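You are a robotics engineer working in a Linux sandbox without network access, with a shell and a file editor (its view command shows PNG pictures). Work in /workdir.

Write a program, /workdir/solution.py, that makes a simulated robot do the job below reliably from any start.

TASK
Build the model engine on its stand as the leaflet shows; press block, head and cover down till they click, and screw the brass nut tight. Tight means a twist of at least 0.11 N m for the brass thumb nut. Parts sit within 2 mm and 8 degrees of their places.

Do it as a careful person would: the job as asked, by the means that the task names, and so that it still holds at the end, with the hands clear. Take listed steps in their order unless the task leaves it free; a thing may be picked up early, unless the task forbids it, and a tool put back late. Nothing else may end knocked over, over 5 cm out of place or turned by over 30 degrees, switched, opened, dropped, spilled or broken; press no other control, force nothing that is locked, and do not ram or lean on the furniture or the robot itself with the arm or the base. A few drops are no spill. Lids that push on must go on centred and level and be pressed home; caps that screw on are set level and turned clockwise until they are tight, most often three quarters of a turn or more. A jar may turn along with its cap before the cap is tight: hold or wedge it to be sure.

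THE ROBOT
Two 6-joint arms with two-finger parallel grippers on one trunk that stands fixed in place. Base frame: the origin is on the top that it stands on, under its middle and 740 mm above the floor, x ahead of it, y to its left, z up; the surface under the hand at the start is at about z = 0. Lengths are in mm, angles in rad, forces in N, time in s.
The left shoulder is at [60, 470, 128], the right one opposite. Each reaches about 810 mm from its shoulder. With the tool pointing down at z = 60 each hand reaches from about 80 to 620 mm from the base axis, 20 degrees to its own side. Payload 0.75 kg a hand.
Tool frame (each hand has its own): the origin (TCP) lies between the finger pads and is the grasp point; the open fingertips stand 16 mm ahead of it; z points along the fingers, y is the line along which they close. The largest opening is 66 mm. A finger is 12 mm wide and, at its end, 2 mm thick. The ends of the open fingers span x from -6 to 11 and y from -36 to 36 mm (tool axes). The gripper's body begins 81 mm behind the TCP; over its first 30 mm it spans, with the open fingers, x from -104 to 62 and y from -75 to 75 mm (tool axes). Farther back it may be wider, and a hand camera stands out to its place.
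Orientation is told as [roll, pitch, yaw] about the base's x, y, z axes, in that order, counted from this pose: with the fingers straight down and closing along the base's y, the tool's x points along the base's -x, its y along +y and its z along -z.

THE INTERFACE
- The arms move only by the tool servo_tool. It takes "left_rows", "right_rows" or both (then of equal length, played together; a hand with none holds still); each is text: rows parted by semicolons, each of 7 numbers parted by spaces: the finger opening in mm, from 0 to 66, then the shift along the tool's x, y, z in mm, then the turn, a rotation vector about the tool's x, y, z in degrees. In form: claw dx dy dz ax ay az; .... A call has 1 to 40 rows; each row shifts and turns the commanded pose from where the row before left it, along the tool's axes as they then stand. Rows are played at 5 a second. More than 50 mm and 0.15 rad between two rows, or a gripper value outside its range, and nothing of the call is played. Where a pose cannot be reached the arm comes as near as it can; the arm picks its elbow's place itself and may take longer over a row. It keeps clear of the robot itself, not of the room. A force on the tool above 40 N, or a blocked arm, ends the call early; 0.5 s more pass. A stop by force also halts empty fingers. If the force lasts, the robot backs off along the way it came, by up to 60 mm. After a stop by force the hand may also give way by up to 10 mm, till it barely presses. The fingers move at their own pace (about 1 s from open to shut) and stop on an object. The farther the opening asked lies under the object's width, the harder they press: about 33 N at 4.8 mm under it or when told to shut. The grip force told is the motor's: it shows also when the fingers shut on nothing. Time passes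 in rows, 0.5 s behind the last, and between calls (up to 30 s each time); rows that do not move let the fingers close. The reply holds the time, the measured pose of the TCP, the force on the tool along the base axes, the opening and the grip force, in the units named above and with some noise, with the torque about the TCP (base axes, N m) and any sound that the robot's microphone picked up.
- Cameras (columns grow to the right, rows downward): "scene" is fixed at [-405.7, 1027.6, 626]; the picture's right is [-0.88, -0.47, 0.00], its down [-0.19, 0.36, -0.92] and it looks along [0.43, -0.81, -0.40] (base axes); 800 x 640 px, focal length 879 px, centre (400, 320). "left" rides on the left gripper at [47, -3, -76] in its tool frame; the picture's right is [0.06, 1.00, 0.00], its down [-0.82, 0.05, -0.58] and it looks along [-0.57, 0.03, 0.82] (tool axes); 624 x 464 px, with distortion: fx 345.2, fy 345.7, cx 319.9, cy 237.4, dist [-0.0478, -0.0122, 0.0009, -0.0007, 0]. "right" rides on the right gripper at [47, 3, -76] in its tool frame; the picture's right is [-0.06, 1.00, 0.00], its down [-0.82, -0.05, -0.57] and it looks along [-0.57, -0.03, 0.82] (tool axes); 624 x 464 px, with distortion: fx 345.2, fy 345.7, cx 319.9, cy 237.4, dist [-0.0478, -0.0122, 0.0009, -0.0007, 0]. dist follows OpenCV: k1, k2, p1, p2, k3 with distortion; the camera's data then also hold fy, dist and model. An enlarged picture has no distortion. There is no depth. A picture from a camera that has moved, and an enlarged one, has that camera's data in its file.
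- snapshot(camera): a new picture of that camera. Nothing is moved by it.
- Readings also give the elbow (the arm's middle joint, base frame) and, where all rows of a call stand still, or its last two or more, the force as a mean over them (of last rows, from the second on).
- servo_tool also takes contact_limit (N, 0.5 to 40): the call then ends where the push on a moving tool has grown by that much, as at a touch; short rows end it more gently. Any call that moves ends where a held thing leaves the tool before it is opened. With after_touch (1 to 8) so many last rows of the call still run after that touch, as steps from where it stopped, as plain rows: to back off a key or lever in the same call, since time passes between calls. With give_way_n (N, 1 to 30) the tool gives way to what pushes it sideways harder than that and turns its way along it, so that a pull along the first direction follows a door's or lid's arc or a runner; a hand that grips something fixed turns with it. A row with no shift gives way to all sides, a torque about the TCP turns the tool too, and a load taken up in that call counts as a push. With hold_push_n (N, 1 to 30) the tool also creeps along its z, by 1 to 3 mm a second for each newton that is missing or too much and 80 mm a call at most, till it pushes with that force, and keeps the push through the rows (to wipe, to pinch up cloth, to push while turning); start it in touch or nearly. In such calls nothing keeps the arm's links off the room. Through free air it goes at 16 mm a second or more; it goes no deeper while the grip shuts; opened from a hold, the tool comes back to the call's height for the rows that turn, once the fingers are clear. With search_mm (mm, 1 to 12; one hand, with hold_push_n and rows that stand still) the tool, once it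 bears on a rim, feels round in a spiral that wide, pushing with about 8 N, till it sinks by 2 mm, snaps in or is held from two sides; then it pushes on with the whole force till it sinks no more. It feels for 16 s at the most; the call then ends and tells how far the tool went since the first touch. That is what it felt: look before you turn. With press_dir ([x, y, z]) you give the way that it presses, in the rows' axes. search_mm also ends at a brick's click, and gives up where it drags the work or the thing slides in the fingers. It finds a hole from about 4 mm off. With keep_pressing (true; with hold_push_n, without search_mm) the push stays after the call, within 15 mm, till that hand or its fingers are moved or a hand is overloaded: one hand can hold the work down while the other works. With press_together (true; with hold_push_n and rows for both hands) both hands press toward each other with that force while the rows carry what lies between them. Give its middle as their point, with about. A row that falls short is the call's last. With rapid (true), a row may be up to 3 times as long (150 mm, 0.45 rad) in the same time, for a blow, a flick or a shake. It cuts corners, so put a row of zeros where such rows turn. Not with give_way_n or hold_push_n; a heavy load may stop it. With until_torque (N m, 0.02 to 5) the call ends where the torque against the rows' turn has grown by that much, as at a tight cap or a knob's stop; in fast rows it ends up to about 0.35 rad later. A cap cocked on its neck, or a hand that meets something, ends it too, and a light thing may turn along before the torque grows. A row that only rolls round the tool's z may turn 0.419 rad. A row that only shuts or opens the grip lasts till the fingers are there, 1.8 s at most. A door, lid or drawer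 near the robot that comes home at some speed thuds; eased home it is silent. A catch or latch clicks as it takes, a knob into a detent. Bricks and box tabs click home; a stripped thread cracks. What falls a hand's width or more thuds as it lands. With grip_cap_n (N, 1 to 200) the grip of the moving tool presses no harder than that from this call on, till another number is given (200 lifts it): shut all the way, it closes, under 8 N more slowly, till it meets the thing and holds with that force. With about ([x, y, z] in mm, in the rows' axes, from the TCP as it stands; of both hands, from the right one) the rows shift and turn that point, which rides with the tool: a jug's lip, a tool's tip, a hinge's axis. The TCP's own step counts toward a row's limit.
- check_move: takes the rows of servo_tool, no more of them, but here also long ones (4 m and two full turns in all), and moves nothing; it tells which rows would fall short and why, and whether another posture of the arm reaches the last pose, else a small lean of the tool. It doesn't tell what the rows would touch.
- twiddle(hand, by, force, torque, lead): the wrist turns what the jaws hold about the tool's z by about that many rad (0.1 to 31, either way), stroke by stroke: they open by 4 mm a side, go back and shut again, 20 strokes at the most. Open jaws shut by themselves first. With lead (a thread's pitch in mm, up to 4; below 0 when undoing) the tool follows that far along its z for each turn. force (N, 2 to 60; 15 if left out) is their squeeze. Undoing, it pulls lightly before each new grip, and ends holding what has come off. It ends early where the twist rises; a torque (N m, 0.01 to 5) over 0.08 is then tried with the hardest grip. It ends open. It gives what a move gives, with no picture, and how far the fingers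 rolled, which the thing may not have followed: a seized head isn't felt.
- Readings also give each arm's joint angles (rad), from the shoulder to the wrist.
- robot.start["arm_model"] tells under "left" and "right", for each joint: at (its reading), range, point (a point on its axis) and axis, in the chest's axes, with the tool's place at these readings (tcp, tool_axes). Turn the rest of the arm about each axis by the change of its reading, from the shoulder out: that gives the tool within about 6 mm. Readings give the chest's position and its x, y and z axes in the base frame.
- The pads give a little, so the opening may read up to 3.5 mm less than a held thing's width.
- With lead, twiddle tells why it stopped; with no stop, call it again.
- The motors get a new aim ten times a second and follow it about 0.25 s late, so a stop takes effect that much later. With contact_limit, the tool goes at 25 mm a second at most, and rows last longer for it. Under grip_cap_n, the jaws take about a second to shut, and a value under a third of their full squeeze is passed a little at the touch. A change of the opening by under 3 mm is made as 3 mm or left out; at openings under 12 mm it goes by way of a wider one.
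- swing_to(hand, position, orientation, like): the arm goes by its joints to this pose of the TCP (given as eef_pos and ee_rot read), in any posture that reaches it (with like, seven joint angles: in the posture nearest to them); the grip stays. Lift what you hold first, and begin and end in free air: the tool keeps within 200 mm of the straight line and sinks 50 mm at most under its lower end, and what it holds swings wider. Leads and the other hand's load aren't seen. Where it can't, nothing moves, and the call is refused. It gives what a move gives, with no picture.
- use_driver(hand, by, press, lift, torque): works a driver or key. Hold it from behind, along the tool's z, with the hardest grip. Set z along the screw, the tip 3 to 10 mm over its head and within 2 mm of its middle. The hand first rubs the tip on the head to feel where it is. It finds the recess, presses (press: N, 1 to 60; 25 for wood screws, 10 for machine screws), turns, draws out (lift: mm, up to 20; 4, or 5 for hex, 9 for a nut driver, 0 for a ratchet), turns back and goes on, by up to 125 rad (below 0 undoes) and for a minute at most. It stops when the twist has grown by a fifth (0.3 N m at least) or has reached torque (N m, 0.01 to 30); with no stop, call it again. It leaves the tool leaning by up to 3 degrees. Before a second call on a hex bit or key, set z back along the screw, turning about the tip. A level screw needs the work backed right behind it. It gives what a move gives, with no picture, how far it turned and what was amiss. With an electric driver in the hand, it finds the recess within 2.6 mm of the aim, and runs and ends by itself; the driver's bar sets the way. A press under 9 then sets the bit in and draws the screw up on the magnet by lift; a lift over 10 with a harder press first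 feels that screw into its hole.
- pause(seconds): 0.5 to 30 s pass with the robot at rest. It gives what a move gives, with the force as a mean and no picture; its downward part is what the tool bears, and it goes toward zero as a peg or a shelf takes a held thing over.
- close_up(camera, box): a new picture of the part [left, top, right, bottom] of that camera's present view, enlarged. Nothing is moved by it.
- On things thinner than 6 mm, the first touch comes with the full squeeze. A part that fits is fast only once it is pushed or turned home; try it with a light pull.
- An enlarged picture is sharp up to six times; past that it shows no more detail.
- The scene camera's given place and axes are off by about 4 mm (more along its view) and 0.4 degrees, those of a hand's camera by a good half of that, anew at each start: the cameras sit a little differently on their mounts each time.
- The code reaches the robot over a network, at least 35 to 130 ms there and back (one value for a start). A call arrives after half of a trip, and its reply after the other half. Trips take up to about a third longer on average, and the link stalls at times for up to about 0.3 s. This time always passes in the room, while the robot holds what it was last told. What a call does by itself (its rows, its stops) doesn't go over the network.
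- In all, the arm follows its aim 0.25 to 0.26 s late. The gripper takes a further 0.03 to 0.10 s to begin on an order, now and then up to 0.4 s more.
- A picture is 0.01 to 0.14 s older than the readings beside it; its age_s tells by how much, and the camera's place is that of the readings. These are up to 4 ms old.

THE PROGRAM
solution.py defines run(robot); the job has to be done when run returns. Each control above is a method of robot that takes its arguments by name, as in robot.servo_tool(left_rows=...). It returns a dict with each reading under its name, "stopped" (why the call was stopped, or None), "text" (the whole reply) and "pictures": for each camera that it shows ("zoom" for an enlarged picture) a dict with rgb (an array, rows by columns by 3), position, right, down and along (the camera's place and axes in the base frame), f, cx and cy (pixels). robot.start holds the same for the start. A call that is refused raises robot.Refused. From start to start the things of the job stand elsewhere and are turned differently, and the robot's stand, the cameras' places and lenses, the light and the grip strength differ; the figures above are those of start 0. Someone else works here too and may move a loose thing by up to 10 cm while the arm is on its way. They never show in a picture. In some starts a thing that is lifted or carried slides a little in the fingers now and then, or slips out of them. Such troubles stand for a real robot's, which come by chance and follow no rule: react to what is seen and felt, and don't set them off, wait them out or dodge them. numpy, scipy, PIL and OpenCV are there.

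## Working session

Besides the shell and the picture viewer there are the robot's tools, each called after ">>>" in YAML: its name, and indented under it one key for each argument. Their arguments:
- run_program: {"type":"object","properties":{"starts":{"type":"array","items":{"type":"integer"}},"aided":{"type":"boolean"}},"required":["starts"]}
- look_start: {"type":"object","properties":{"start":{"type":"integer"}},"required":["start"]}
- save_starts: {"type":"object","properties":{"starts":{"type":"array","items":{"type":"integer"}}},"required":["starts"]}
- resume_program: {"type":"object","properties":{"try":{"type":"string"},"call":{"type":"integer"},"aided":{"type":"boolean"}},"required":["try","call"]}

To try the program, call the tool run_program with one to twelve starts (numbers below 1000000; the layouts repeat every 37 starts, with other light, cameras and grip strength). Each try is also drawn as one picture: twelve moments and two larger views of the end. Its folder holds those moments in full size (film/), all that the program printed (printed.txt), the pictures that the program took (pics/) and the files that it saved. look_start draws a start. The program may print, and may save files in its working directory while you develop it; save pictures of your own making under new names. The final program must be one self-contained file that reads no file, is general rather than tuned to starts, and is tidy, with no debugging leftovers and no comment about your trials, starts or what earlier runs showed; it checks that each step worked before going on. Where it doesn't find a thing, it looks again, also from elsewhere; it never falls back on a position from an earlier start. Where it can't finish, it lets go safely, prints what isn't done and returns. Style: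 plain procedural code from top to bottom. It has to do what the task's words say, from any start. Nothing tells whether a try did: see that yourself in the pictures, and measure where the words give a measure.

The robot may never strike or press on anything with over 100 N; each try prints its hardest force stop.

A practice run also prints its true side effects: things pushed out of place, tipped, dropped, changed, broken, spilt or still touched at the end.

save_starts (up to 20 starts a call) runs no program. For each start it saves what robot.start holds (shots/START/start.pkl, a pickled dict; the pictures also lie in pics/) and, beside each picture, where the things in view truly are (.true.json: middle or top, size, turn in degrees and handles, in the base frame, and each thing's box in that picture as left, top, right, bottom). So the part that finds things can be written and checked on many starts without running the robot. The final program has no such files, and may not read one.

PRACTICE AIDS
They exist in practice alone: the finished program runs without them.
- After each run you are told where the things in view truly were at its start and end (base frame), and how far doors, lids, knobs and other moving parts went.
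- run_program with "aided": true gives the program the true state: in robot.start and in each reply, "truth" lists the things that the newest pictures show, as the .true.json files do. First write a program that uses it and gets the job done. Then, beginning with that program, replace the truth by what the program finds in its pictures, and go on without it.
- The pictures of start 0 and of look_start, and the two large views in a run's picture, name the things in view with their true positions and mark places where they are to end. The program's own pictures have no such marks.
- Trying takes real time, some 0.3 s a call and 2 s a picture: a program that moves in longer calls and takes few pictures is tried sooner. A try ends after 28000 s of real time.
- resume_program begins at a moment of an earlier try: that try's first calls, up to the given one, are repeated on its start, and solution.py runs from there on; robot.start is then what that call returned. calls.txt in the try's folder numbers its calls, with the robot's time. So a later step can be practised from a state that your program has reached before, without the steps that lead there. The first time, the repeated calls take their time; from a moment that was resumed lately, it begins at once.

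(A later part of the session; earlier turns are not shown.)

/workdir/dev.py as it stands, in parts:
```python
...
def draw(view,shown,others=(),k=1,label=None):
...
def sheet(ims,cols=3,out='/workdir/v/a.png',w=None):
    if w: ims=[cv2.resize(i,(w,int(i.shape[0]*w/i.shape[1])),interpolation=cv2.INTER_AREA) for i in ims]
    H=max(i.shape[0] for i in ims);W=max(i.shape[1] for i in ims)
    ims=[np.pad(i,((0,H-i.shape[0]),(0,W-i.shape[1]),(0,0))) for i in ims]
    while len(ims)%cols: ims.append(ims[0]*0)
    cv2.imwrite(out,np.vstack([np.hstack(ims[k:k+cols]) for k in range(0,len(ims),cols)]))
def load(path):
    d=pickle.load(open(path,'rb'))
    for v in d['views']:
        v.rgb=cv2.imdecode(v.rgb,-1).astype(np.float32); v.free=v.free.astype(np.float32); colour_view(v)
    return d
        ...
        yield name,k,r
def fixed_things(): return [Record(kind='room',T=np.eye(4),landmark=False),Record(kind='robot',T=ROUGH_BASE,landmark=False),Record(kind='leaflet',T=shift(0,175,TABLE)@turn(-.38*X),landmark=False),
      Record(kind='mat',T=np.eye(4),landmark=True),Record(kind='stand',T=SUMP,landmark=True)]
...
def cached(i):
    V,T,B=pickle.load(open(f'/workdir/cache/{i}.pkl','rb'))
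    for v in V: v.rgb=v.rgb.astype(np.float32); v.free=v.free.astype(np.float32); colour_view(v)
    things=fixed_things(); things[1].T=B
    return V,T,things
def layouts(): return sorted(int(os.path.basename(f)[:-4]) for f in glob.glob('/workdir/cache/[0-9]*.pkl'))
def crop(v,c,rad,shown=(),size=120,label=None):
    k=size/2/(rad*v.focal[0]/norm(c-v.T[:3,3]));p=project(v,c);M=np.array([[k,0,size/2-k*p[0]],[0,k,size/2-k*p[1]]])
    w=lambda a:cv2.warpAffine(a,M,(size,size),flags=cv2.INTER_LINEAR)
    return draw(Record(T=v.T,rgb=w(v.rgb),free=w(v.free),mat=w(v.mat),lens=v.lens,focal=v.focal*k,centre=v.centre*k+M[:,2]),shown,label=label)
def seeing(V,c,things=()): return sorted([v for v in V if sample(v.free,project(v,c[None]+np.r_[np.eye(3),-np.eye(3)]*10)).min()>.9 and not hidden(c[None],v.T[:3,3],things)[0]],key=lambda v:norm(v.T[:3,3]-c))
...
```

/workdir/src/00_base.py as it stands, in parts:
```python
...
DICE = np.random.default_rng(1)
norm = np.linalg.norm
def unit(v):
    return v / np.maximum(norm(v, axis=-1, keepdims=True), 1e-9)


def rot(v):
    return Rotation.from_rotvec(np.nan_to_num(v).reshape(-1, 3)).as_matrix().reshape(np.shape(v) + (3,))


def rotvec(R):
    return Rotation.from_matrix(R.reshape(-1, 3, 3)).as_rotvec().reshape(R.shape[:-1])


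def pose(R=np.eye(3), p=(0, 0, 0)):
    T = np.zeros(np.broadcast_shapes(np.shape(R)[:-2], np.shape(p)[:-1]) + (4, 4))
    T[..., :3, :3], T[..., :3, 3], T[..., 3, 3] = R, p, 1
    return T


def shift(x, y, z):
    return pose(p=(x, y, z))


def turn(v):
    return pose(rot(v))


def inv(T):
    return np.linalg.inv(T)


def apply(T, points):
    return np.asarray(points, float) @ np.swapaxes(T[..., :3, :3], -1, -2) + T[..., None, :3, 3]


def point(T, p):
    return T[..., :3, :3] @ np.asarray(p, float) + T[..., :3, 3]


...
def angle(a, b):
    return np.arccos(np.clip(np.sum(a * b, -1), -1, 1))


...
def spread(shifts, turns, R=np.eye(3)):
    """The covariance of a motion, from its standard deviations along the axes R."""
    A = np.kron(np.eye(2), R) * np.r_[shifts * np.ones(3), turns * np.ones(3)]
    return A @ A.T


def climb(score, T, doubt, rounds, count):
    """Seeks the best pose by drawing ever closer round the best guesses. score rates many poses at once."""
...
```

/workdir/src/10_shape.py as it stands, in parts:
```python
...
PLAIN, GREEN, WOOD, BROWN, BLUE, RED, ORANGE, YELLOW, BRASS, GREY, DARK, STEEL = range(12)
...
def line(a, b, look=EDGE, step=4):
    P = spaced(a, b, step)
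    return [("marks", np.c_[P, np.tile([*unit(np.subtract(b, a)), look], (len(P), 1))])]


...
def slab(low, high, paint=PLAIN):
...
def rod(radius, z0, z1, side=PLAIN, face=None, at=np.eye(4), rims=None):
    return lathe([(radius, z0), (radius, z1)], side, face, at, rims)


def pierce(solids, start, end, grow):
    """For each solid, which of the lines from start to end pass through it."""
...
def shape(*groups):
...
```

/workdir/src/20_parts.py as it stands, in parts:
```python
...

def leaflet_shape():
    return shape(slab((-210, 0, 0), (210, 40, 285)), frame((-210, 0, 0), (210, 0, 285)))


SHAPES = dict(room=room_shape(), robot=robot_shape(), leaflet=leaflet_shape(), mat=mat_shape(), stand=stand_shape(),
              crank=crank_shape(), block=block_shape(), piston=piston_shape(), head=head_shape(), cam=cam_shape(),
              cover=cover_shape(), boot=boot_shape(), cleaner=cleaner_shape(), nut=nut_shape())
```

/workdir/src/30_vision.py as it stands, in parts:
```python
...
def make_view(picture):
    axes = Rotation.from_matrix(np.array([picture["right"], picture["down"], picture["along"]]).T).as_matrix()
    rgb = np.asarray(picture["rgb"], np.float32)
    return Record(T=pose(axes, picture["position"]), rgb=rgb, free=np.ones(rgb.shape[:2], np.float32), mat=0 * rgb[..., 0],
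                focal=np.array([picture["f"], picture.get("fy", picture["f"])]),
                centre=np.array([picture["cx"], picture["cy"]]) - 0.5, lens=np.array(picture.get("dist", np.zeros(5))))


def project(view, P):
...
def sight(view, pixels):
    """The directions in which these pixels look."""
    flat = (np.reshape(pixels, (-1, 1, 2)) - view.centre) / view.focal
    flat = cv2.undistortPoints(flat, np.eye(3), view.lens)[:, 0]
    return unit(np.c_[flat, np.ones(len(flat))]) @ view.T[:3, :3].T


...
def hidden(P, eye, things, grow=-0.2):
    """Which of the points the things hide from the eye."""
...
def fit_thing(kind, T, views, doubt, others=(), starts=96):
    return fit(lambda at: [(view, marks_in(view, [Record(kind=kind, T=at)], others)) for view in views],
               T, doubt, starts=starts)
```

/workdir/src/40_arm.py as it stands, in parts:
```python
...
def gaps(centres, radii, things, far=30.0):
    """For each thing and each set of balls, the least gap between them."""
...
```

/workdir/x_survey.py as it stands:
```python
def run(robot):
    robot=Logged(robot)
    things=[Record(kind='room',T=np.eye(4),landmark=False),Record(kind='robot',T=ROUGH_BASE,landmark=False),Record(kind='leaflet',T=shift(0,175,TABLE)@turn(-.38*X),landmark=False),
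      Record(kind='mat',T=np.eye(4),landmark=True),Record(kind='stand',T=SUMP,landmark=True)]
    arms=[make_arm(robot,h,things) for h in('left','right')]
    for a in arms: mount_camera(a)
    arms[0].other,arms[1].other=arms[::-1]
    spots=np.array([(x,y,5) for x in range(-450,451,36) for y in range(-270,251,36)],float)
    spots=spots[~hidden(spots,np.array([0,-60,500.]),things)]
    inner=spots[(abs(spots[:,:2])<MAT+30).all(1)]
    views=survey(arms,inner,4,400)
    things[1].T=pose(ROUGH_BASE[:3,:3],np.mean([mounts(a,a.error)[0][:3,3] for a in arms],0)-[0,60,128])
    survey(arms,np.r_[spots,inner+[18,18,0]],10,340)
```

View /workdir/v/a.png

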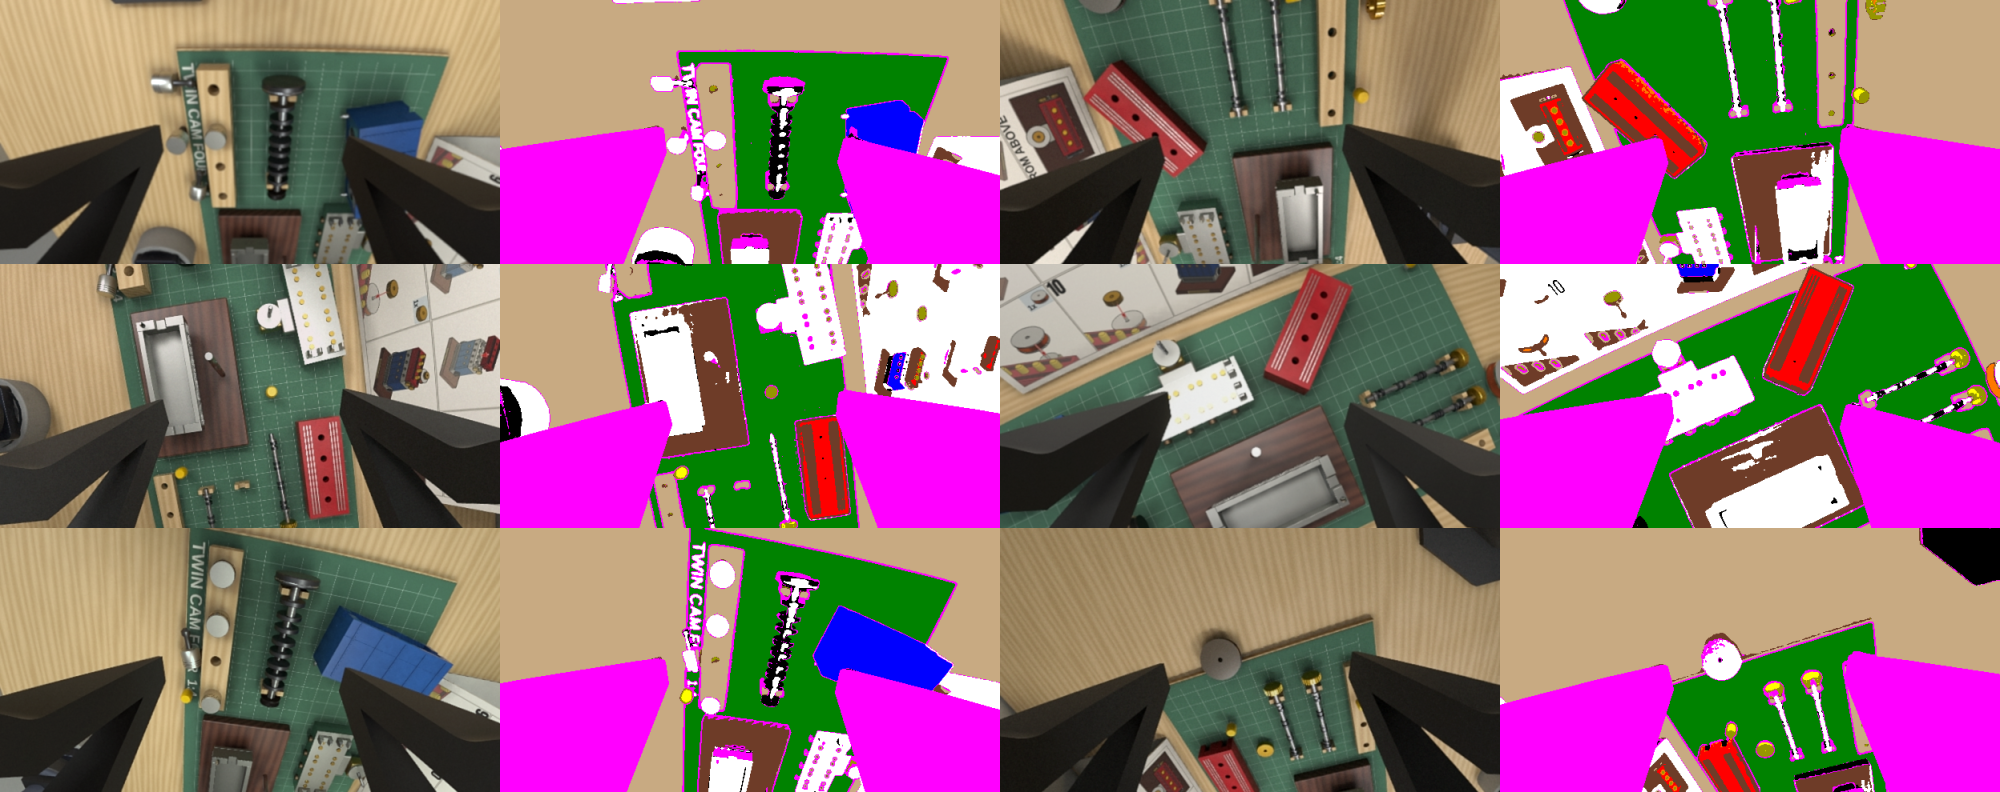

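```bash
cd /workdir && cat > src/60_find.py <<'E'
# ---------------------------------------------------------------------------------------------------------------------
# Finding parts
# ---------------------------------------------------------------------------------------------------------------------

# How much a pixel's colour (columns, PLAIN to DARK) speaks for a paint (rows, PLAIN to STEEL).
LIKES = np.array([[0, 0, 0, 0, 0, 0, 0, 0, 0, 0, 0]] * 4 + [
    [0, -4, -4, -4, 4, -4, -4, -4, -1, -2, 2],
    [0, -4, -4, 1, -4, 4, 2, -4, -4, 0, 1],
    [0, -4, -3, 2, -4, 2, 4, -4, 0, 0, 0],
    [0, -4, -3, -1, -4, -4, -4, 4, 3, -2, -2],
    [0, -3, -2, 0, -4, -4, 0, 3, 4, 0, 0],
    [0, -4, -3, -1, -4, -4, -2, -2, -1, 4, 2],
    [0, -3, -4, 0, -4, -4, -4, -4, -2, 2, 4],
    [0, -3, -3, -1, -2, -2, -2, -2, -1, 4, 3]]) / 4

# For each part: its main paint, and the middle of its main body.
HEARTS = dict(block=(BLUE, 33), cover=(RED, 14), head=(GREY, 12), crank=(DARK, 0), cleaner=(GREY, 0), cam=(STEEL, 0),
              piston=(GREY, 12), nut=(BRASS, 2), boot=(YELLOW, 5))
BEARINGS = unit(DICE.normal(size=(400, 3)))


def showing(form):
    """The area that each of the first skin points shows from each bearing."""
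    if not hasattr(form, "shows"):
        skin = form.skin[:500]
        form.shows = np.array([np.maximum(skin[:, 3:6] @ way, 0) * skin[:, 6] * ~pierce(
            form.solids, skin[:, :3] + 0.3 * skin[:, 3:6], skin[:, :3] + 500 * way, -0.2).any(0) for way in BEARINGS])
    return form.shows


def paints_at(view, P):
    x, y = np.moveaxis(np.rint(project(view, P)).astype(int), -1, 0)
    height, width = view.paints.shape
    return view.paints[y % height, x % width] * ((x >= 0) & (x < width) & (y >= 0) & (y < height))


def without(view, things):
    """The view with those colours blanked that the things account for."""
    height, width = view.paints.shape
    eye, paints = view.T[:3, 3], view.paints
    ends = eye + 1500 * sight(view, np.mgrid[1.5:width:4, 1.5:height:4].T)
    for thing in things:
        if thing.kind not in ("room", "mat"):
            covered = hidden(ends, eye, [thing], 2).reshape(-1, (width + 2) // 4).astype(np.uint8)
            covered = cv2.resize(covered, (width, height), interpolation=cv2.INTER_NEAREST)
            paints = np.where(covered & (paints > BROWN), PLAIN, paints)
    return Record(**{**vars(view), "paints": paints})


def likeness(kind, poses, views, things, count=500):
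    """How much of the part's skin, at each pose, shows its own colour in the views; and how much shows at all."""
    skin = SHAPES[kind].skin[:count]
    P, normals, paints = apply(poses, skin[:, :3]), skin[:, 3:6], skin[:, 7].astype(int)
    sums = np.zeros((2, len(poses)))
    for view in views:
        seen = paints_at(view, P)
        seen[seen > 0] *= ~hidden(P[seen > 0], view.T[:3, 3], things)
        way = unit(view.T[:3, 3] - poses[:, :3, 3])
        bearing = np.einsum("ni,nij->nj", way, poses[:, :3, :3])
        mirrors_ground = (paints == STEEL) & (2 * (bearing @ normals.T) * (poses[:, 2, :3] @ normals.T) < way[:, 2:])
        areas = showing(SHAPES[kind])[np.argmax(bearing @ BEARINGS.T, 1), :count] * np.where(mirrors_ground, 0.2, 1)
        sums += np.sum(areas * LIKES[paints, seen], 1), np.sum(areas * (seen > 0), 1)
    return sums


def sink(kind, poses, things):
    """How far the part, at each pose, reaches into the things or floats over them."""
    skin = apply(poses, SHAPES[kind].skin[:300, :3])
    return abs(gaps(skin, np.zeros(skin.shape[1]), things).min(0))


def best_poses(kind, poses, views, things, keep):
    """Improves the most promising poses by their colours and then by their edges. The best comes first."""
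    results, heart = [], shift(0, 0, HEARTS[kind][1])
    doubt = spread(4, min(0.3, 9 / SHAPES[kind].radius))
    views = sorted(views, key=lambda view: -likeness(kind, poses[:20], [view], things, 40)[1].sum() * view.focal[0]
                   / norm(view.T[:3, 3] - poses[0, :3, 3]))[:5]
    scores = likeness(kind, poses, views, things, 120)[0]
    for _ in range(keep):
        T = poses[scores.argmax()]
        scores[np.minimum(*(angle(poses[:, :3, k], T[:3, k]) < 0.7 for k in (0 if kind in BOXES else 2, 2)))] = -np.inf
        T = climb(lambda at: likeness(kind, at @ inv(heart), views, things, 160)[0], T @ heart, doubt, 7, 60) @ inv(heart)
        found = fit_thing(kind, T, views, doubt / 6, things, 32)
        liked, shown = likeness(kind, found.T[None], views, things)[:, 0]
        found.liked, found.match = liked, liked / (shown + 30)
        found.sink = sink(kind, found.T[None], things)[0]
        found.worth = found.match * found.share / (1 + (found.sink / 8) ** 2)
        results.append(found)
    return sorted(results, key=lambda found: -found.worth)


BOXES = ("block", "head", "cover")


def restings(kind, places):
    """Poses, drawn at random, in which the part might rest with its heart near one of the places."""
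    count = len(places)
    R = rot(DICE.normal(0, 0.12, (count, 3))) @ rot(DICE.uniform(0, 2 * np.pi, (count, 1)) * Z)
    return pose(R @ rot(DICE.integers(4, size=(count, 1)) * np.pi / 2 * X), places) @ shift(0, 0, -HEARTS[kind][1])


def find(kind, views, things, places):
    """The likeliest pose of a part of this kind near any of the places."""
    seen = np.array([paints_at(view, places) for view in views])
    votes = LIKES[HEARTS[kind][0], seen].sum(0) / (np.sum(seen > 0, 0) + 1)
    places = places[votes > 0.45]
    if not len(places):
        return []
    poses = restings(kind, places[DICE.integers(len(places), size=4000)] + DICE.normal(0, 2, (4000, 3)))
    liked, shown = likeness(kind, poses, views, (), 40)
    scores = liked / (shown + 0.3 * shown.mean()) - 0.01 * sink(kind, poses, things[:1])
    results = []
    for _ in range(3):
        heart = point(poses[scores.argmax()], Z * HEARTS[kind][1])
        near = norm(point(poses, Z * HEARTS[kind][1]) - heart, axis=1) < 0.8 * SHAPES[kind].radius
        tries = np.vstack([poses[np.argsort(-np.where(near, scores, -9))[:1]], restings(kind, heart + DICE.normal(0, 3, (300, 3)))])
        results += best_poses(kind, tries, views, things, 3)
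        scores[near] = -np.inf
        if scores.max() < 0.3:
            break
    return sorted(results, key=lambda found: -found.worth)


E
cat > ev.py <<'E'
exec(open('dev.py').read())
KIT=['block','cover','head','crank','cleaner','cam','cam']+['piston']*4+['nut']+['boot']*4
def tilt_of(kind,T):
    a=np.degrees(angle(T[:3,2],Z)); return abs(a-90) if kind in('crank','cam') else a
for i in map(int,sys.argv[1:]):
    V,TR,things=cached(i); t0=time.time()
    W=[without(v,things) for v in V]
    places=DICE.uniform((-480,-330,-6),(480,260,42),(120000,3)); out=[]
    for kind in KIT:
        t1=time.time(); r=find(kind,W,things,places)
        if not r: out.append(kind+' NONE'); continue
        f=r[0]; c=point(f.T,SHAPES[kind].middle)
        t=min([t for t in TR if t.kind==kind],key=lambda t:norm(t.c-c),default=None)
        th=Record(kind=kind,T=f.T,landmark=False); things.append(th); W=[without(v,[th]) for v in W]
        print(i,kind,c.round(),'err %.1f tilt %d/%d'%(norm(t.c-c),tilt_of(kind,f.T),t.tilt) if t else '', 'm %.2f s %.2f k %.1f'%(f.match,f.share,f.sink),np.array([x.worth for x in r[:4]]),'%.1fs'%(time.time()-t1))
    sheet([draw(v,things[5:],things[:5])[:340] for v in V[-9:]],3)
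E
python ev.py 0
```

```text
0 block [-195.   85.   27.] err 0.7 tilt 89/90 m 0.98 s 0.58 k 0.9 [0.57 0.06 0.02 0.02] 4.7s
0 cover [149.  77.  14.] err 0.4 tilt 179/0 m 0.60 s 0.84 k 0.2 [0.51 0.29 0.06] 3.3s
0 head [-33.  78.  20.] err 17.5 tilt 12/0 m 0.49 s 0.23 k 4.9 [0.08 0.04 0.03 0.01] 5.2s
0 crank [-472. -265.   26.] err 342.4 tilt 7/0 m 0.70 s 0.13 k 2.3 [0.08 0.08 0.06 0.04] 4.2s
0 cleaner [-199.  283.    5.] err 552.0 tilt 35/23 m 0.92 s 0.16 k 4.2 [0.11 0.11 0.09 0.08] 3.8s
0 cam [ 458. -325.   39.] err 245.9 tilt 16/0 m 0.76 s 0.13 k 7.3 [0.05 0.03 0.02 0.01] 3.1s
0 cam [ 462. -294.   16.] err 222.0 tilt 17/0 m 0.76 s 0.07 k 0.9 [0.05 0.02 0.  ] 2.5s
0 piston [-179.  -35.   19.] err 93.3 tilt 96/0 m 0.60 s 0.25 k 1.6 [0.14 0.14 0.14 0.12] 7.6s
0 piston [-272.  -36.   26.] err 80.1 tilt 105/0 m 0.69 s 0.28 k 1.3 [0.19 0.19 0.19 0.16] 6.8s
0 piston [16. 67. 24.] err 268.6 tilt 114/90 m 0.75 s 0.27 k 1.7 [0.2  0.19 0.17 0.16] 8.1s
0 piston [-212.  230.   -3.] err 339.8 tilt 76/0 m 0.82 s 0.14 k 3.2 [0.1  0.1  0.08 0.08] 4.2s
0 nut [308.  42.   7.] err 0.5 tilt 2/0 m 0.82 s 0.66 k 0.1 [0.54 0.54 0.53 0.53] 5.1s
0 boot [265.  68.  13.] err 0.5 tilt 1/0 m 0.87 s 0.61 k 0.0 [0.53 0.53 0.5  0.49] 4.1s
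0 boot [204. -74.  13.] err 0.7 tilt 2/0 m 0.82 s 0.60 k 0.1 [0.49 0.48 0.47 0.46] 4.4s
0 boot [ 130. -147.   13.] err 0.1 tilt 2/0 m 0.82 s 0.59 k 0.1 [0.49 0.48 0.46 0.24] 4.8s
0 boot [ 261. -187.    4.] err 1.2 tilt 178/180 m 0.38 s 0.61 k 1.0 [0.23 0.19 0.18 0.15] 4.7s
```

```bash
cd /workdir && cat > t1.py <<'E'
exec(open('dev.py').read())
ims=[]
V,T,things=cached(0)
for v in V[:12]:
    w=without(v,things)
    a=draw(v,things[1:3]); m=(w.paints>BROWN)
    a[m]=a[m]*.4+np.array([255,0,255])*.6
    ims+=[a]
sheet(ims,4,w=500)
E
python t1.py
```

```text
(no output)
```

View /workdir/v/a.png

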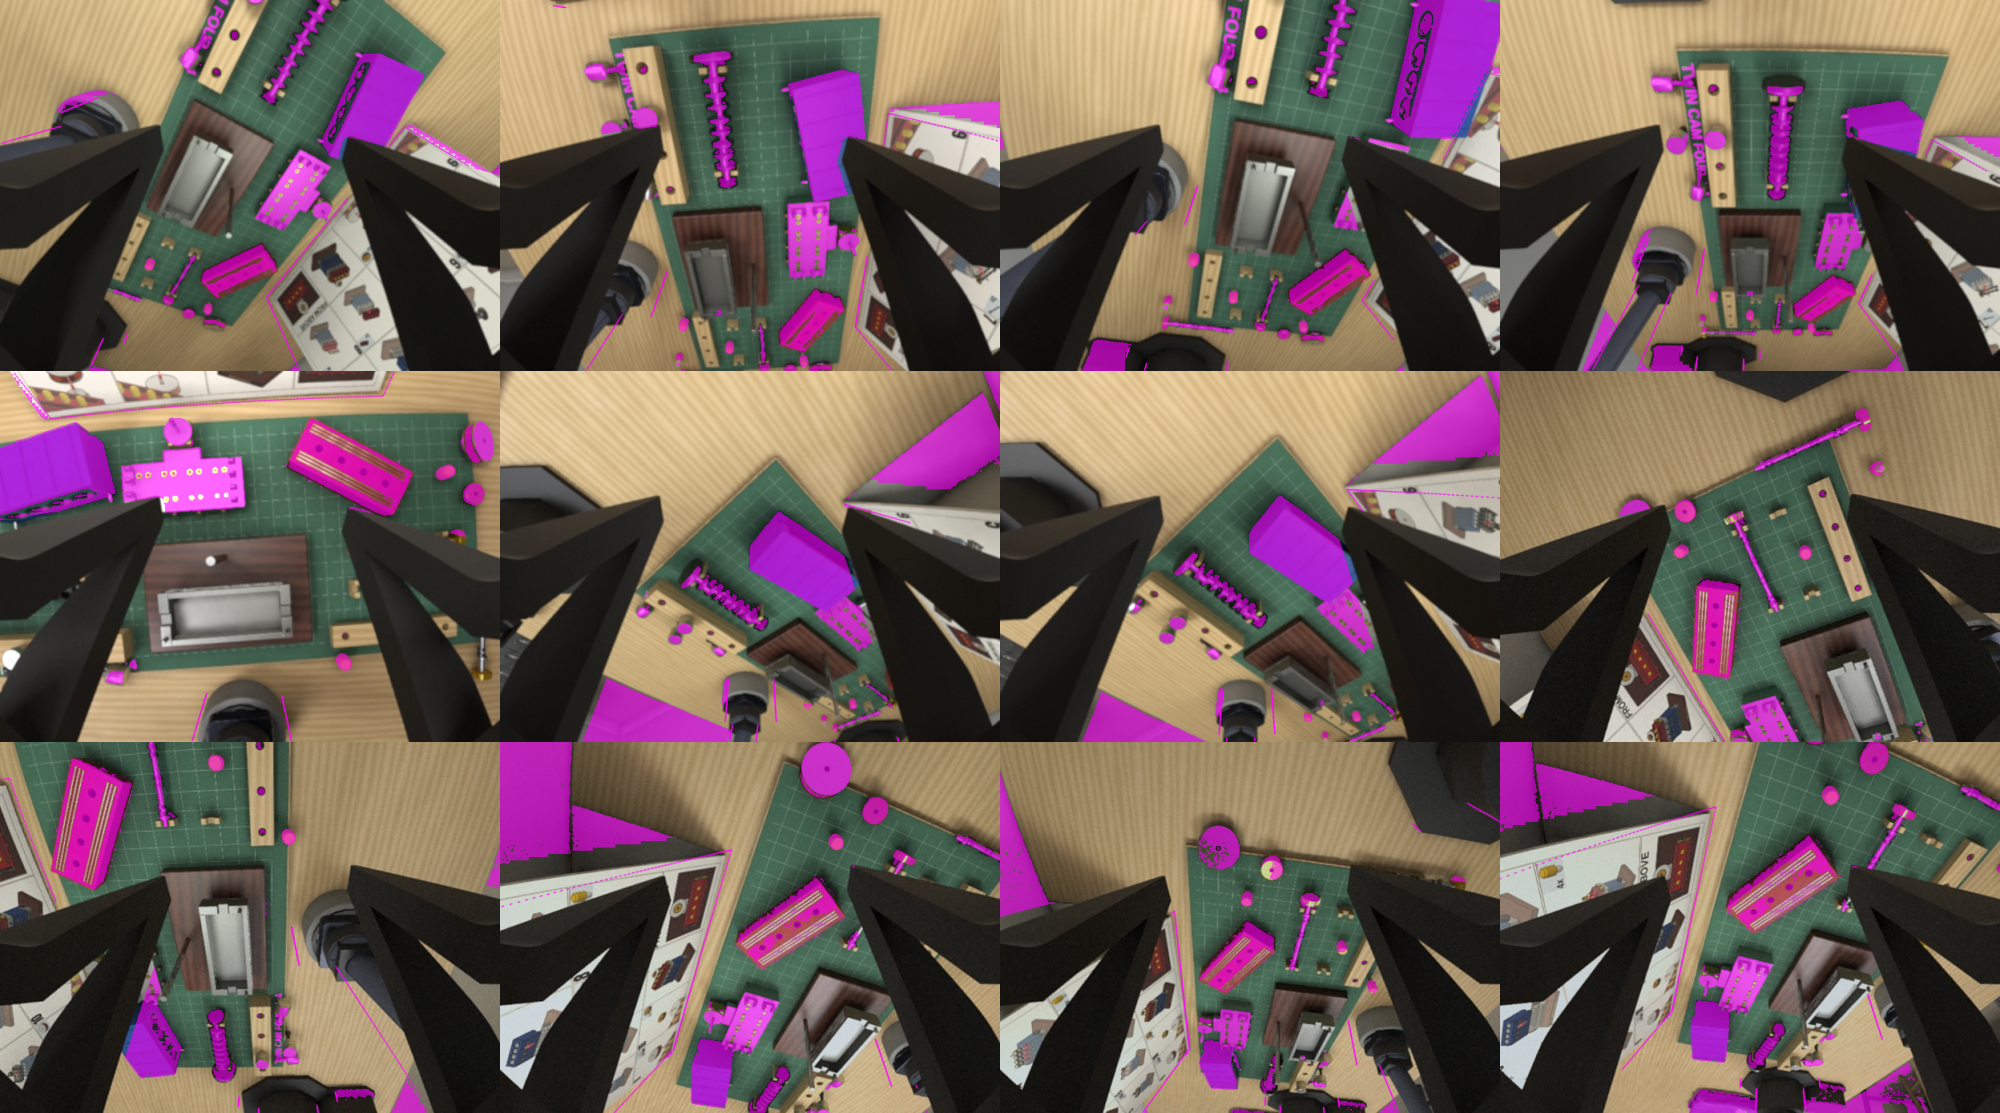

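```bash
cd /workdir && cat > t1.py <<'E'
exec(open('dev.py').read())
for s in 0,1,2,3:
  for f in glob.glob(f'shots/{s}/pics/*scene*.true.json'):
    d=json.load(open(f)); d=d if isinstance(d,list) else d.get('things',d)
    print([t for t in d if 'leaflet' in t['name']])
ims=[]
SHAPES['mast']=shape(rod(45,0,45),rod(15,100,700,at=shift(0,0,0)@turn(-.17*Y),rims=()))
for i in 0,7,11:
  V,T,things=cached(i)
  L=[t for t in T if t.kind=='leaflet'][0]; print(L)
  c=point(things[1].T,[10,0,40])
  for v in seeing(V,c)[:3]: ims.append(crop(v,c,130,[Record(kind='mast',T=things[1].T)],330))
  for c in np.array([[210,200,30.],[-210,200,30.]]):
    for v in seeing(V,c)[:2]: ims.append(crop(v,c,130,things[2:3],330))
sheet(ims,6)
E
python t1.py
```

```text
[{'name': 'engine leaflet', 'centre': [492.0, 13.0, 133.0], 'size': [420.0, 193.0, 265.0], 'yaw': -89.0, 'tilt': 0, 'foot_top_z': [0.0, 265.0], 'box': [57, 182, 319, 411]}]
[]
[]
[]
namespace(kind='leaflet', c=array([ -8., 272., 123.]), yaw=1.0, tilt=0)Traceback (most recent call last):
  File "/workdir/t1.py", line 10, in <module>
    L=[t for t in T if t.kind=='leaflet'][0]; print(L)
      ~~~~~~~~~~~~~~~~~~~~~~~~~~~~~~~~~~~^^^
IndexError: list index out of range
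```

View /workdir/v/a.png

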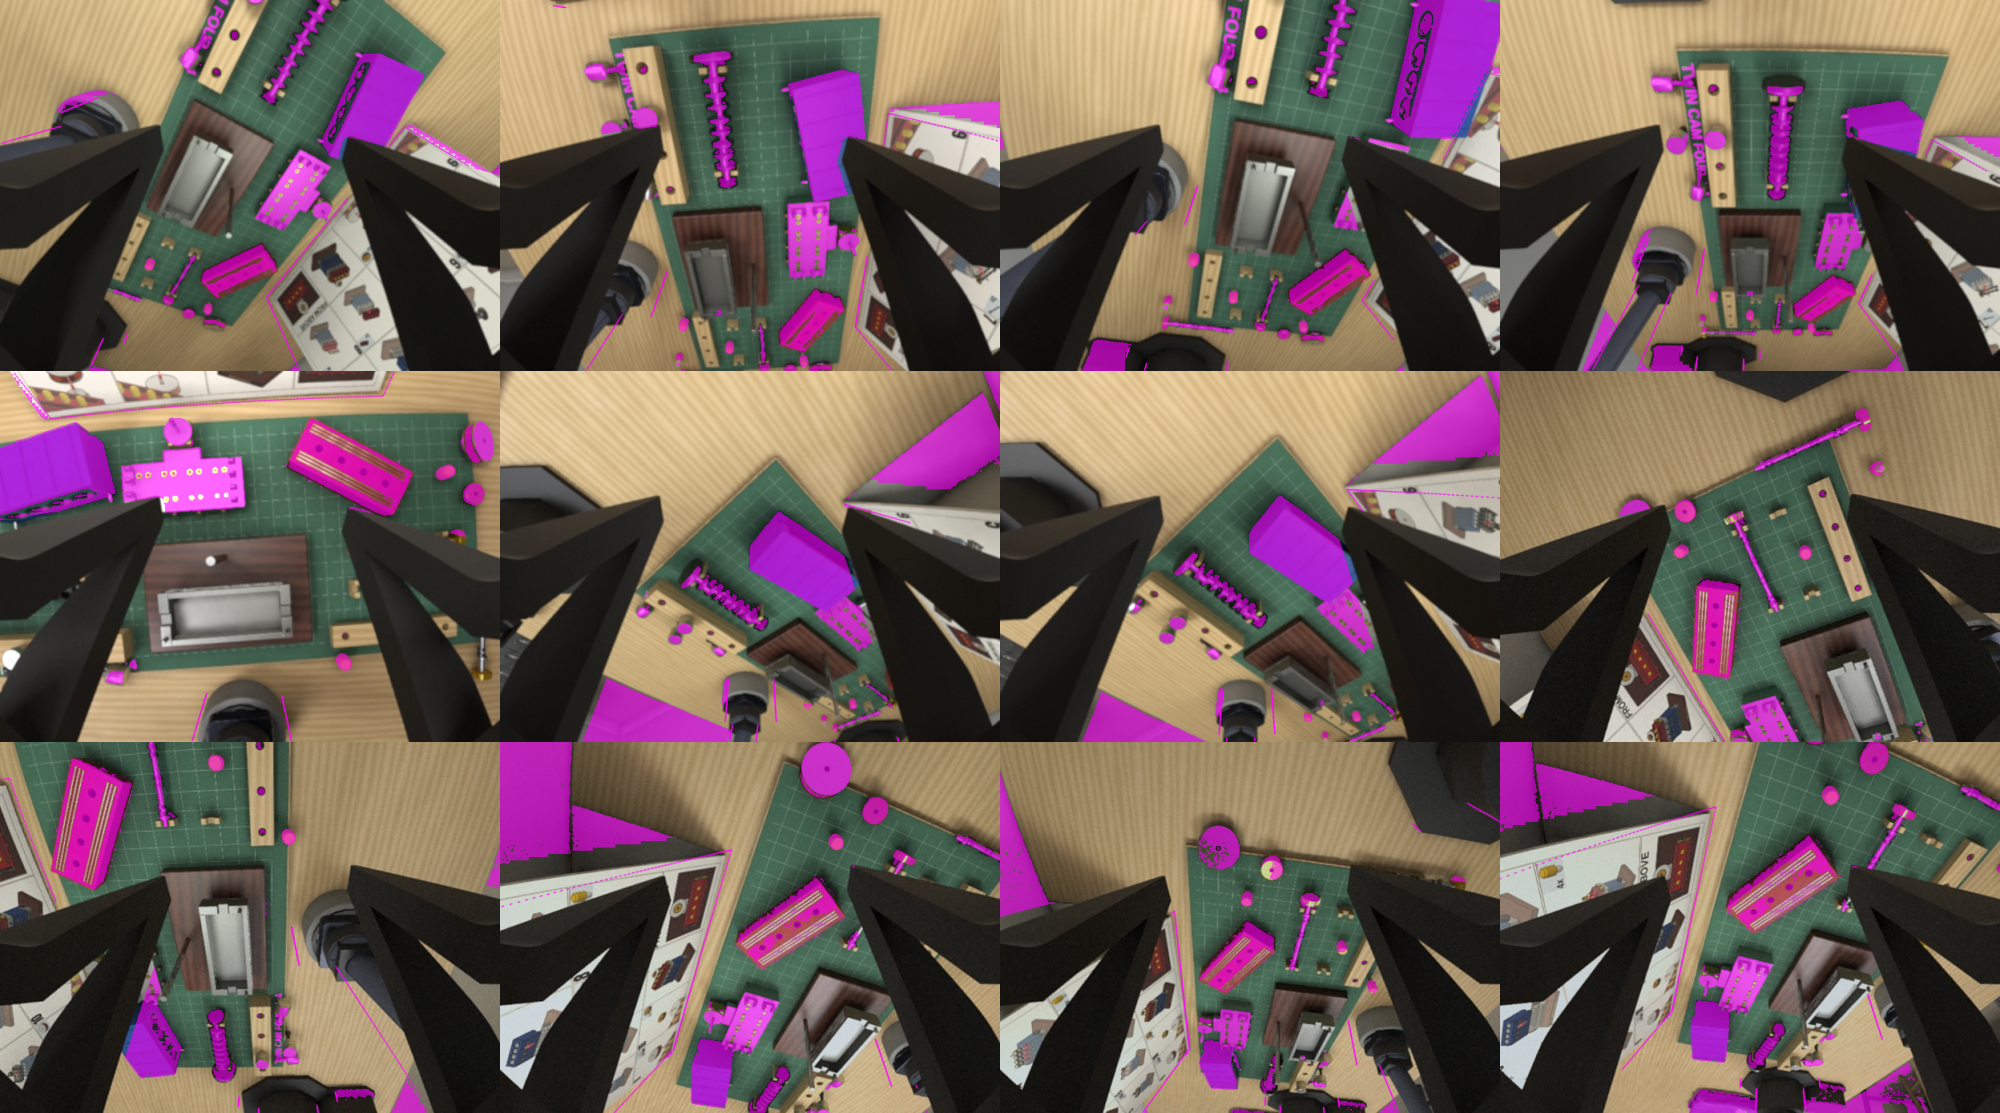

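```bash
cd /workdir && python - <<'E'
s=open('src/20_parts.py').read()
a=s.index("def leaflet_shape"); b=s.index("SHAPES = dict")
s=s[:a]+'''def leaflet_shape():
    """The sheet, leaning back on its wedge."""
    corners = [(-210, 0, 1.5), (210, 0, 1.5), (210, 139, 264), (-210, 139, 264)]
    wedge = [slab((-210, 0.53 * z, z), (210, 193, z + 12), GREY) for z in range(0, 264, 12)]
    return shape(*wedge, *[line(corners[k - 1], corners[k], step=8) for k in range(4)])


'''+s[b:]
open('src/20_parts.py','w').write(s)
for f in 'dev.py','x_survey.py':
    s=open(f).read().replace("@turn(-.38*X)",""); open(f,'w').write(s)
E
cat > t1.py <<'E'
exec(open('dev.py').read())
ims=[]
SHAPES['mast']=shape(rod(45,0,45),rod(15,100,700,at=shift(0,0,0)@turn(-.17*Y),rims=()))
for i in layouts():
  V,T,things=cached(i)
  L=[t for t in T if t.kind=='leaflet']
  f=fit_thing('leaflet',things[2].T,V,spread([20,6,.3],[.002,.002,.025]),starts=300); things[2].T=f.T
  print(i,f.T[:3,3],np.degrees(rotvec(f.T[:3,:3])),f.share,L and (L[0].c-[0,96.5,0],L[0].yaw))
  if i not in (0,7,11): continue
  c=point(things[1].T,[10,0,40])
  for v in seeing(V,c)[:3]: ims.append(crop(v,c,130,[Record(kind='mast',T=things[1].T)],300))
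  for c in np.array([[210,200,30.],[-210,200,30.]]):
    for v in seeing(V,c)[:2]: ims.append(crop(v,c,130,things[2:3],300))
sheet(ims,6)
E
python t1.py
```

```text
0 [ -6.94 177.09  -7.32] [-1.4  -0.04  0.72] 0.769818935500755 (array([ -8. , 175.5, 123. ]), 1.0)
1 [ 12.12 177.03  -9.44] [-0.08 -0.43 -0.39] 0.7288566328779034 []
2 [ -0.17 169.76  -7.89] [-0.34  0.08  0.07] 0.6665924867914278 []
3 [ 20.37 175.95  -7.2 ] [-0.11 -0.23 -1.52] 0.8205506328157874 []
4 [ 15.66 177.18  -7.15] [-0.31 -0.2  -0.78] 0.8105604458401315 (array([ 17. , 175.5, 123. ]), -1.0)
5 [ 14.09 178.22  -7.72] [-0.2  -0.08 -1.16] 0.8400775909161973 (array([ 16. , 176.5, 123. ]), -1.0)
6 [-37.   170.21 -10.63] [-0.05  0.01  0.86] 0.5587205585579801 []
7 [-18.45 179.05  -7.44] [-0.13 -0.16  0.28] 0.8764622422607903 []
8 [-34.35 179.03  -8.19] [-0.13 -0.33 -1.6 ] 0.722360160909386 []
9 [ 17.53 180.59  -7.15] [-0.09  0.02 -1.17] 0.8599543517830496 (array([ 20. , 179.5, 123. ]), -1.0)
10 [ 17.62 172.3   -7.06] [-0.45 -0.31  0.35] 0.7932099583554617 (array([ 17. , 171.5, 123. ]), 0.0)
11 [-16.79 174.09  -6.89] [-0.15 -0.15  0.09] 0.8199393636952623 []
12 [ 20.75 178.52  -6.82] [-0.16 -0.15  0.77] 0.8413393897789756 []
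14 [ 11.48 174.48  -7.16] [-0.06 -0.09  0.07] 0.7617207212858632 []
17 [-20.9  182.1   -7.03] [-0.39 -0.11 -0.94] 0.828207737105161 []
28 [ -0.26 169.47  -7.28] [-0.33 -0.23 -0.1 ] 0.7392354449145111 []
30 [-23.77 175.08  -6.95] [-0.34  0.07 -2.04] 0.7874111326630205 (array([-20. , 173.5, 123. ]), -2.0)
34 [  9.25 179.91  -6.62] [-0.04 -0.02 -1.47] 0.8236596743612189 []
```

View /workdir/v/a.png

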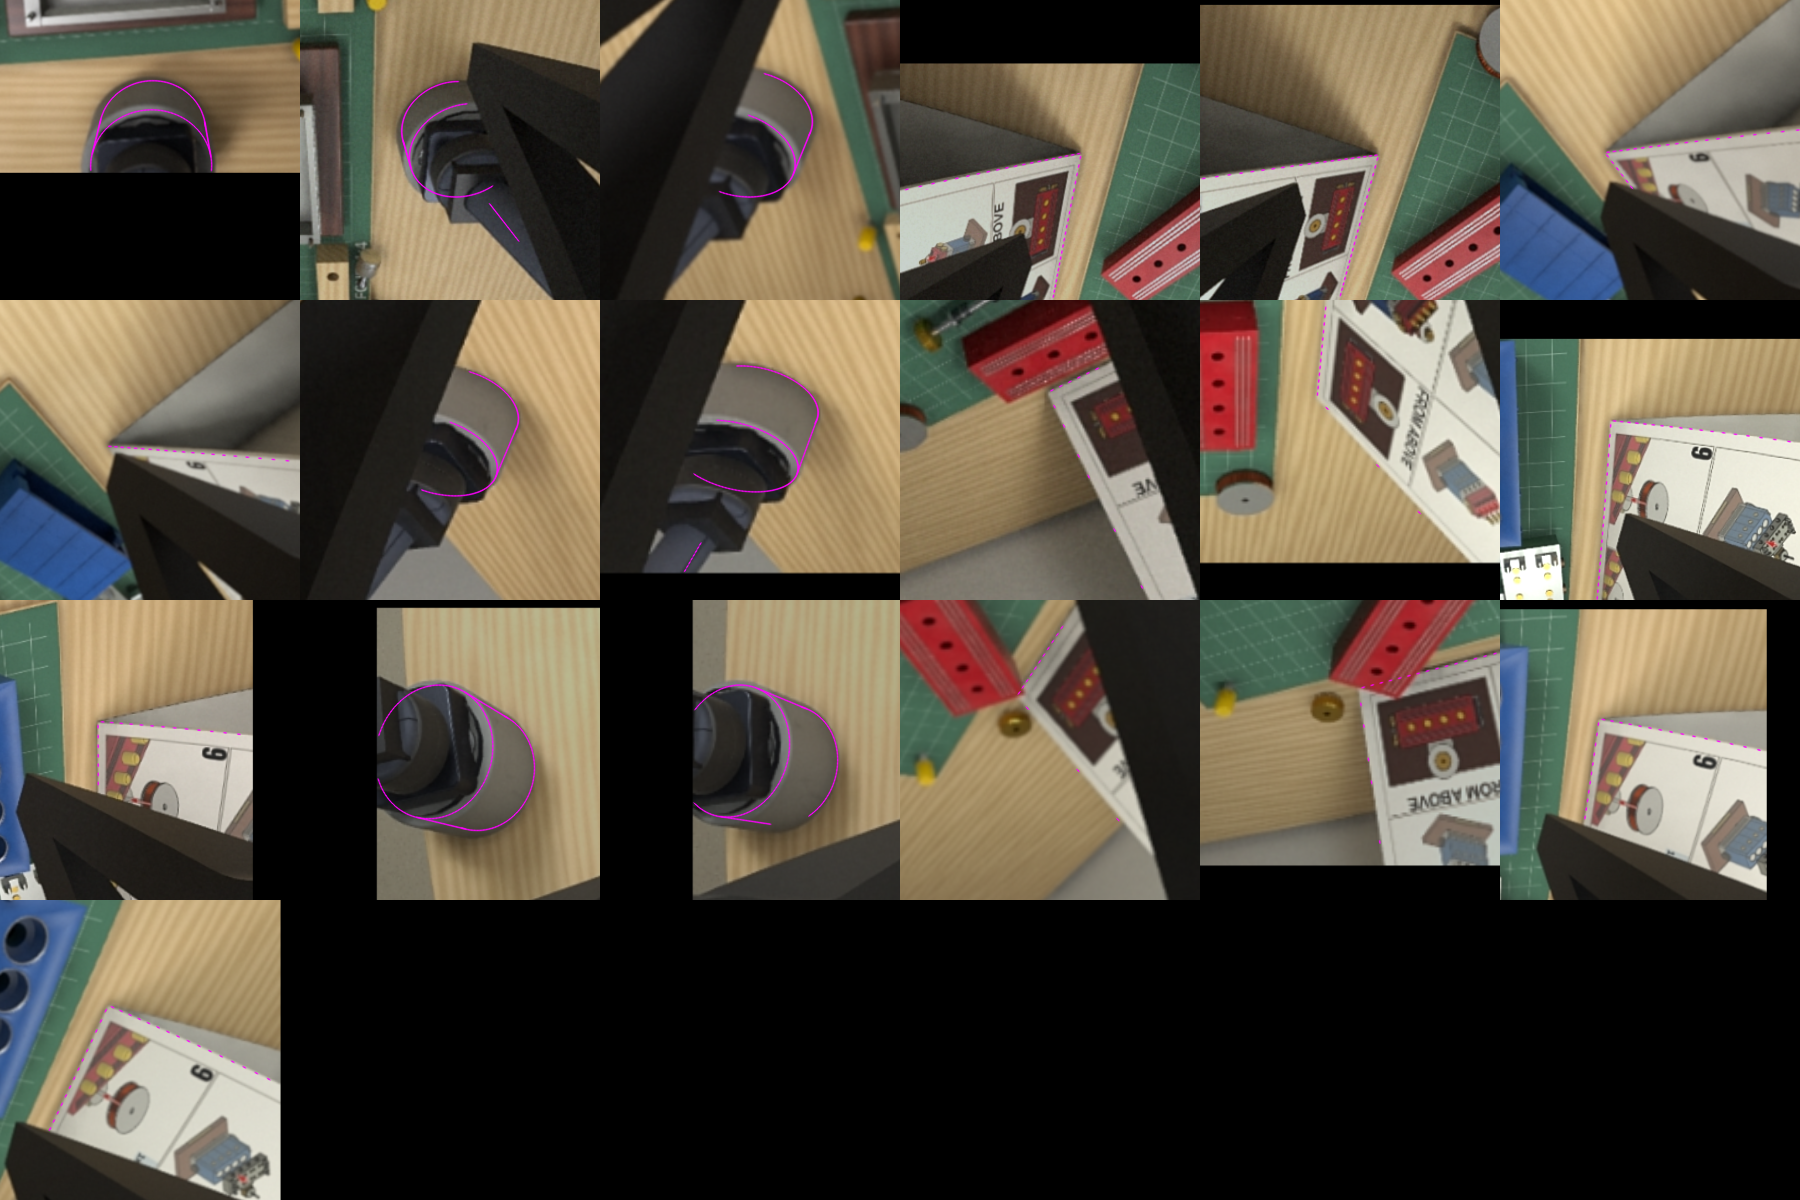

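```bash
cd /workdir && cat > t1.py <<'E'
exec(open('dev.py').read())
for r in 14,16,18:
 SHAPES['mast']=shape(rod(r,0,300,rims=()))
 for i in 0,7,9,12:
  V,T,things=cached(i)
  f=fit_thing('mast',things[1].T@shift(0,0,150),V,spread([10,8,.1],[.06,.06,.002]),starts=400)
  M=inv(things[1].T)@f.T
  print(r,i,M[:3,3],M[:3,2],'%.2f %d'%(f.share,f.support))
E
python t1.py
python - <<'E'
s=open('src/20_parts.py').read()
s=s.replace("corners = [(-210, 0, 1.5), (210, 0, 1.5), (210, 139, 264), (-210, 139, 264)]","corners = [(-210, 0, 4.5), (210, 0, 4.5), (210, 140, 266), (-210, 140, 266)]")
s=s.replace("wedge = [slab((-210, 0.53 * z, z), (210, 193, z + 12), GREY) for z in range(0, 264, 12)]",
 "wedge = [slab((-210, 0.53 * z, z), (210, 193, z + 12)) for z in range(0, 264, 12)]")
open('src/20_parts.py','w').write(s)
E
```

```text
14 0 [  9.45   6.87 150.  ] [0.04 0.11 0.99] 0.23 35
14 7 [  0.   0. 150.] [0. 0. 1.] 0.00 0
14 9 [ -9.18  -4.14 150.  ] [-0.01 -0.14  0.99] 0.29 45
14 12 [  4.36  -6.03 150.  ] [-0.09  0.08  0.99] 0.70 7
16 0 [ 11.16  16.47 150.  ] [-0.    0.02  1.  ] 0.24 42
16 7 [  0.   0. 150.] [0. 0. 1.] 0.00 0
16 9 [-16.11   1.69 150.  ] [-0.05 -0.2   0.98] 0.34 45
16 12 [  5.63  -7.53 150.  ] [-0.09  0.08  0.99] 0.71 7
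18 0 [  5.23   4.66 150.  ] [-0.    0.03  1.  ] 0.24 26
18 7 [  0.   0. 150.] [0. 0. 1.] 0.00 0
18 9 [-15.31   3.16 150.  ] [ 0.06 -0.18  0.98] 0.30 41
18 12 [  6.83  -9.11 150.  ] [-0.09  0.08  0.99] 0.69 6
```

```bash
cd /workdir && cat > t1.py <<'E'
exec(open('dev.py').read())
ims=[]
for s in 0,1,2,3,4,5:
    d=pickle.load(open(f'shots/{s}/start.pkl','rb')); v=make_view(d['pictures']['scene'])
    ims.append(draw(v,[Record(kind='robot',T=np.eye(4))]))
sheet(ims,3,w=660)
E
python t1.py
```

```text
(no output)
```

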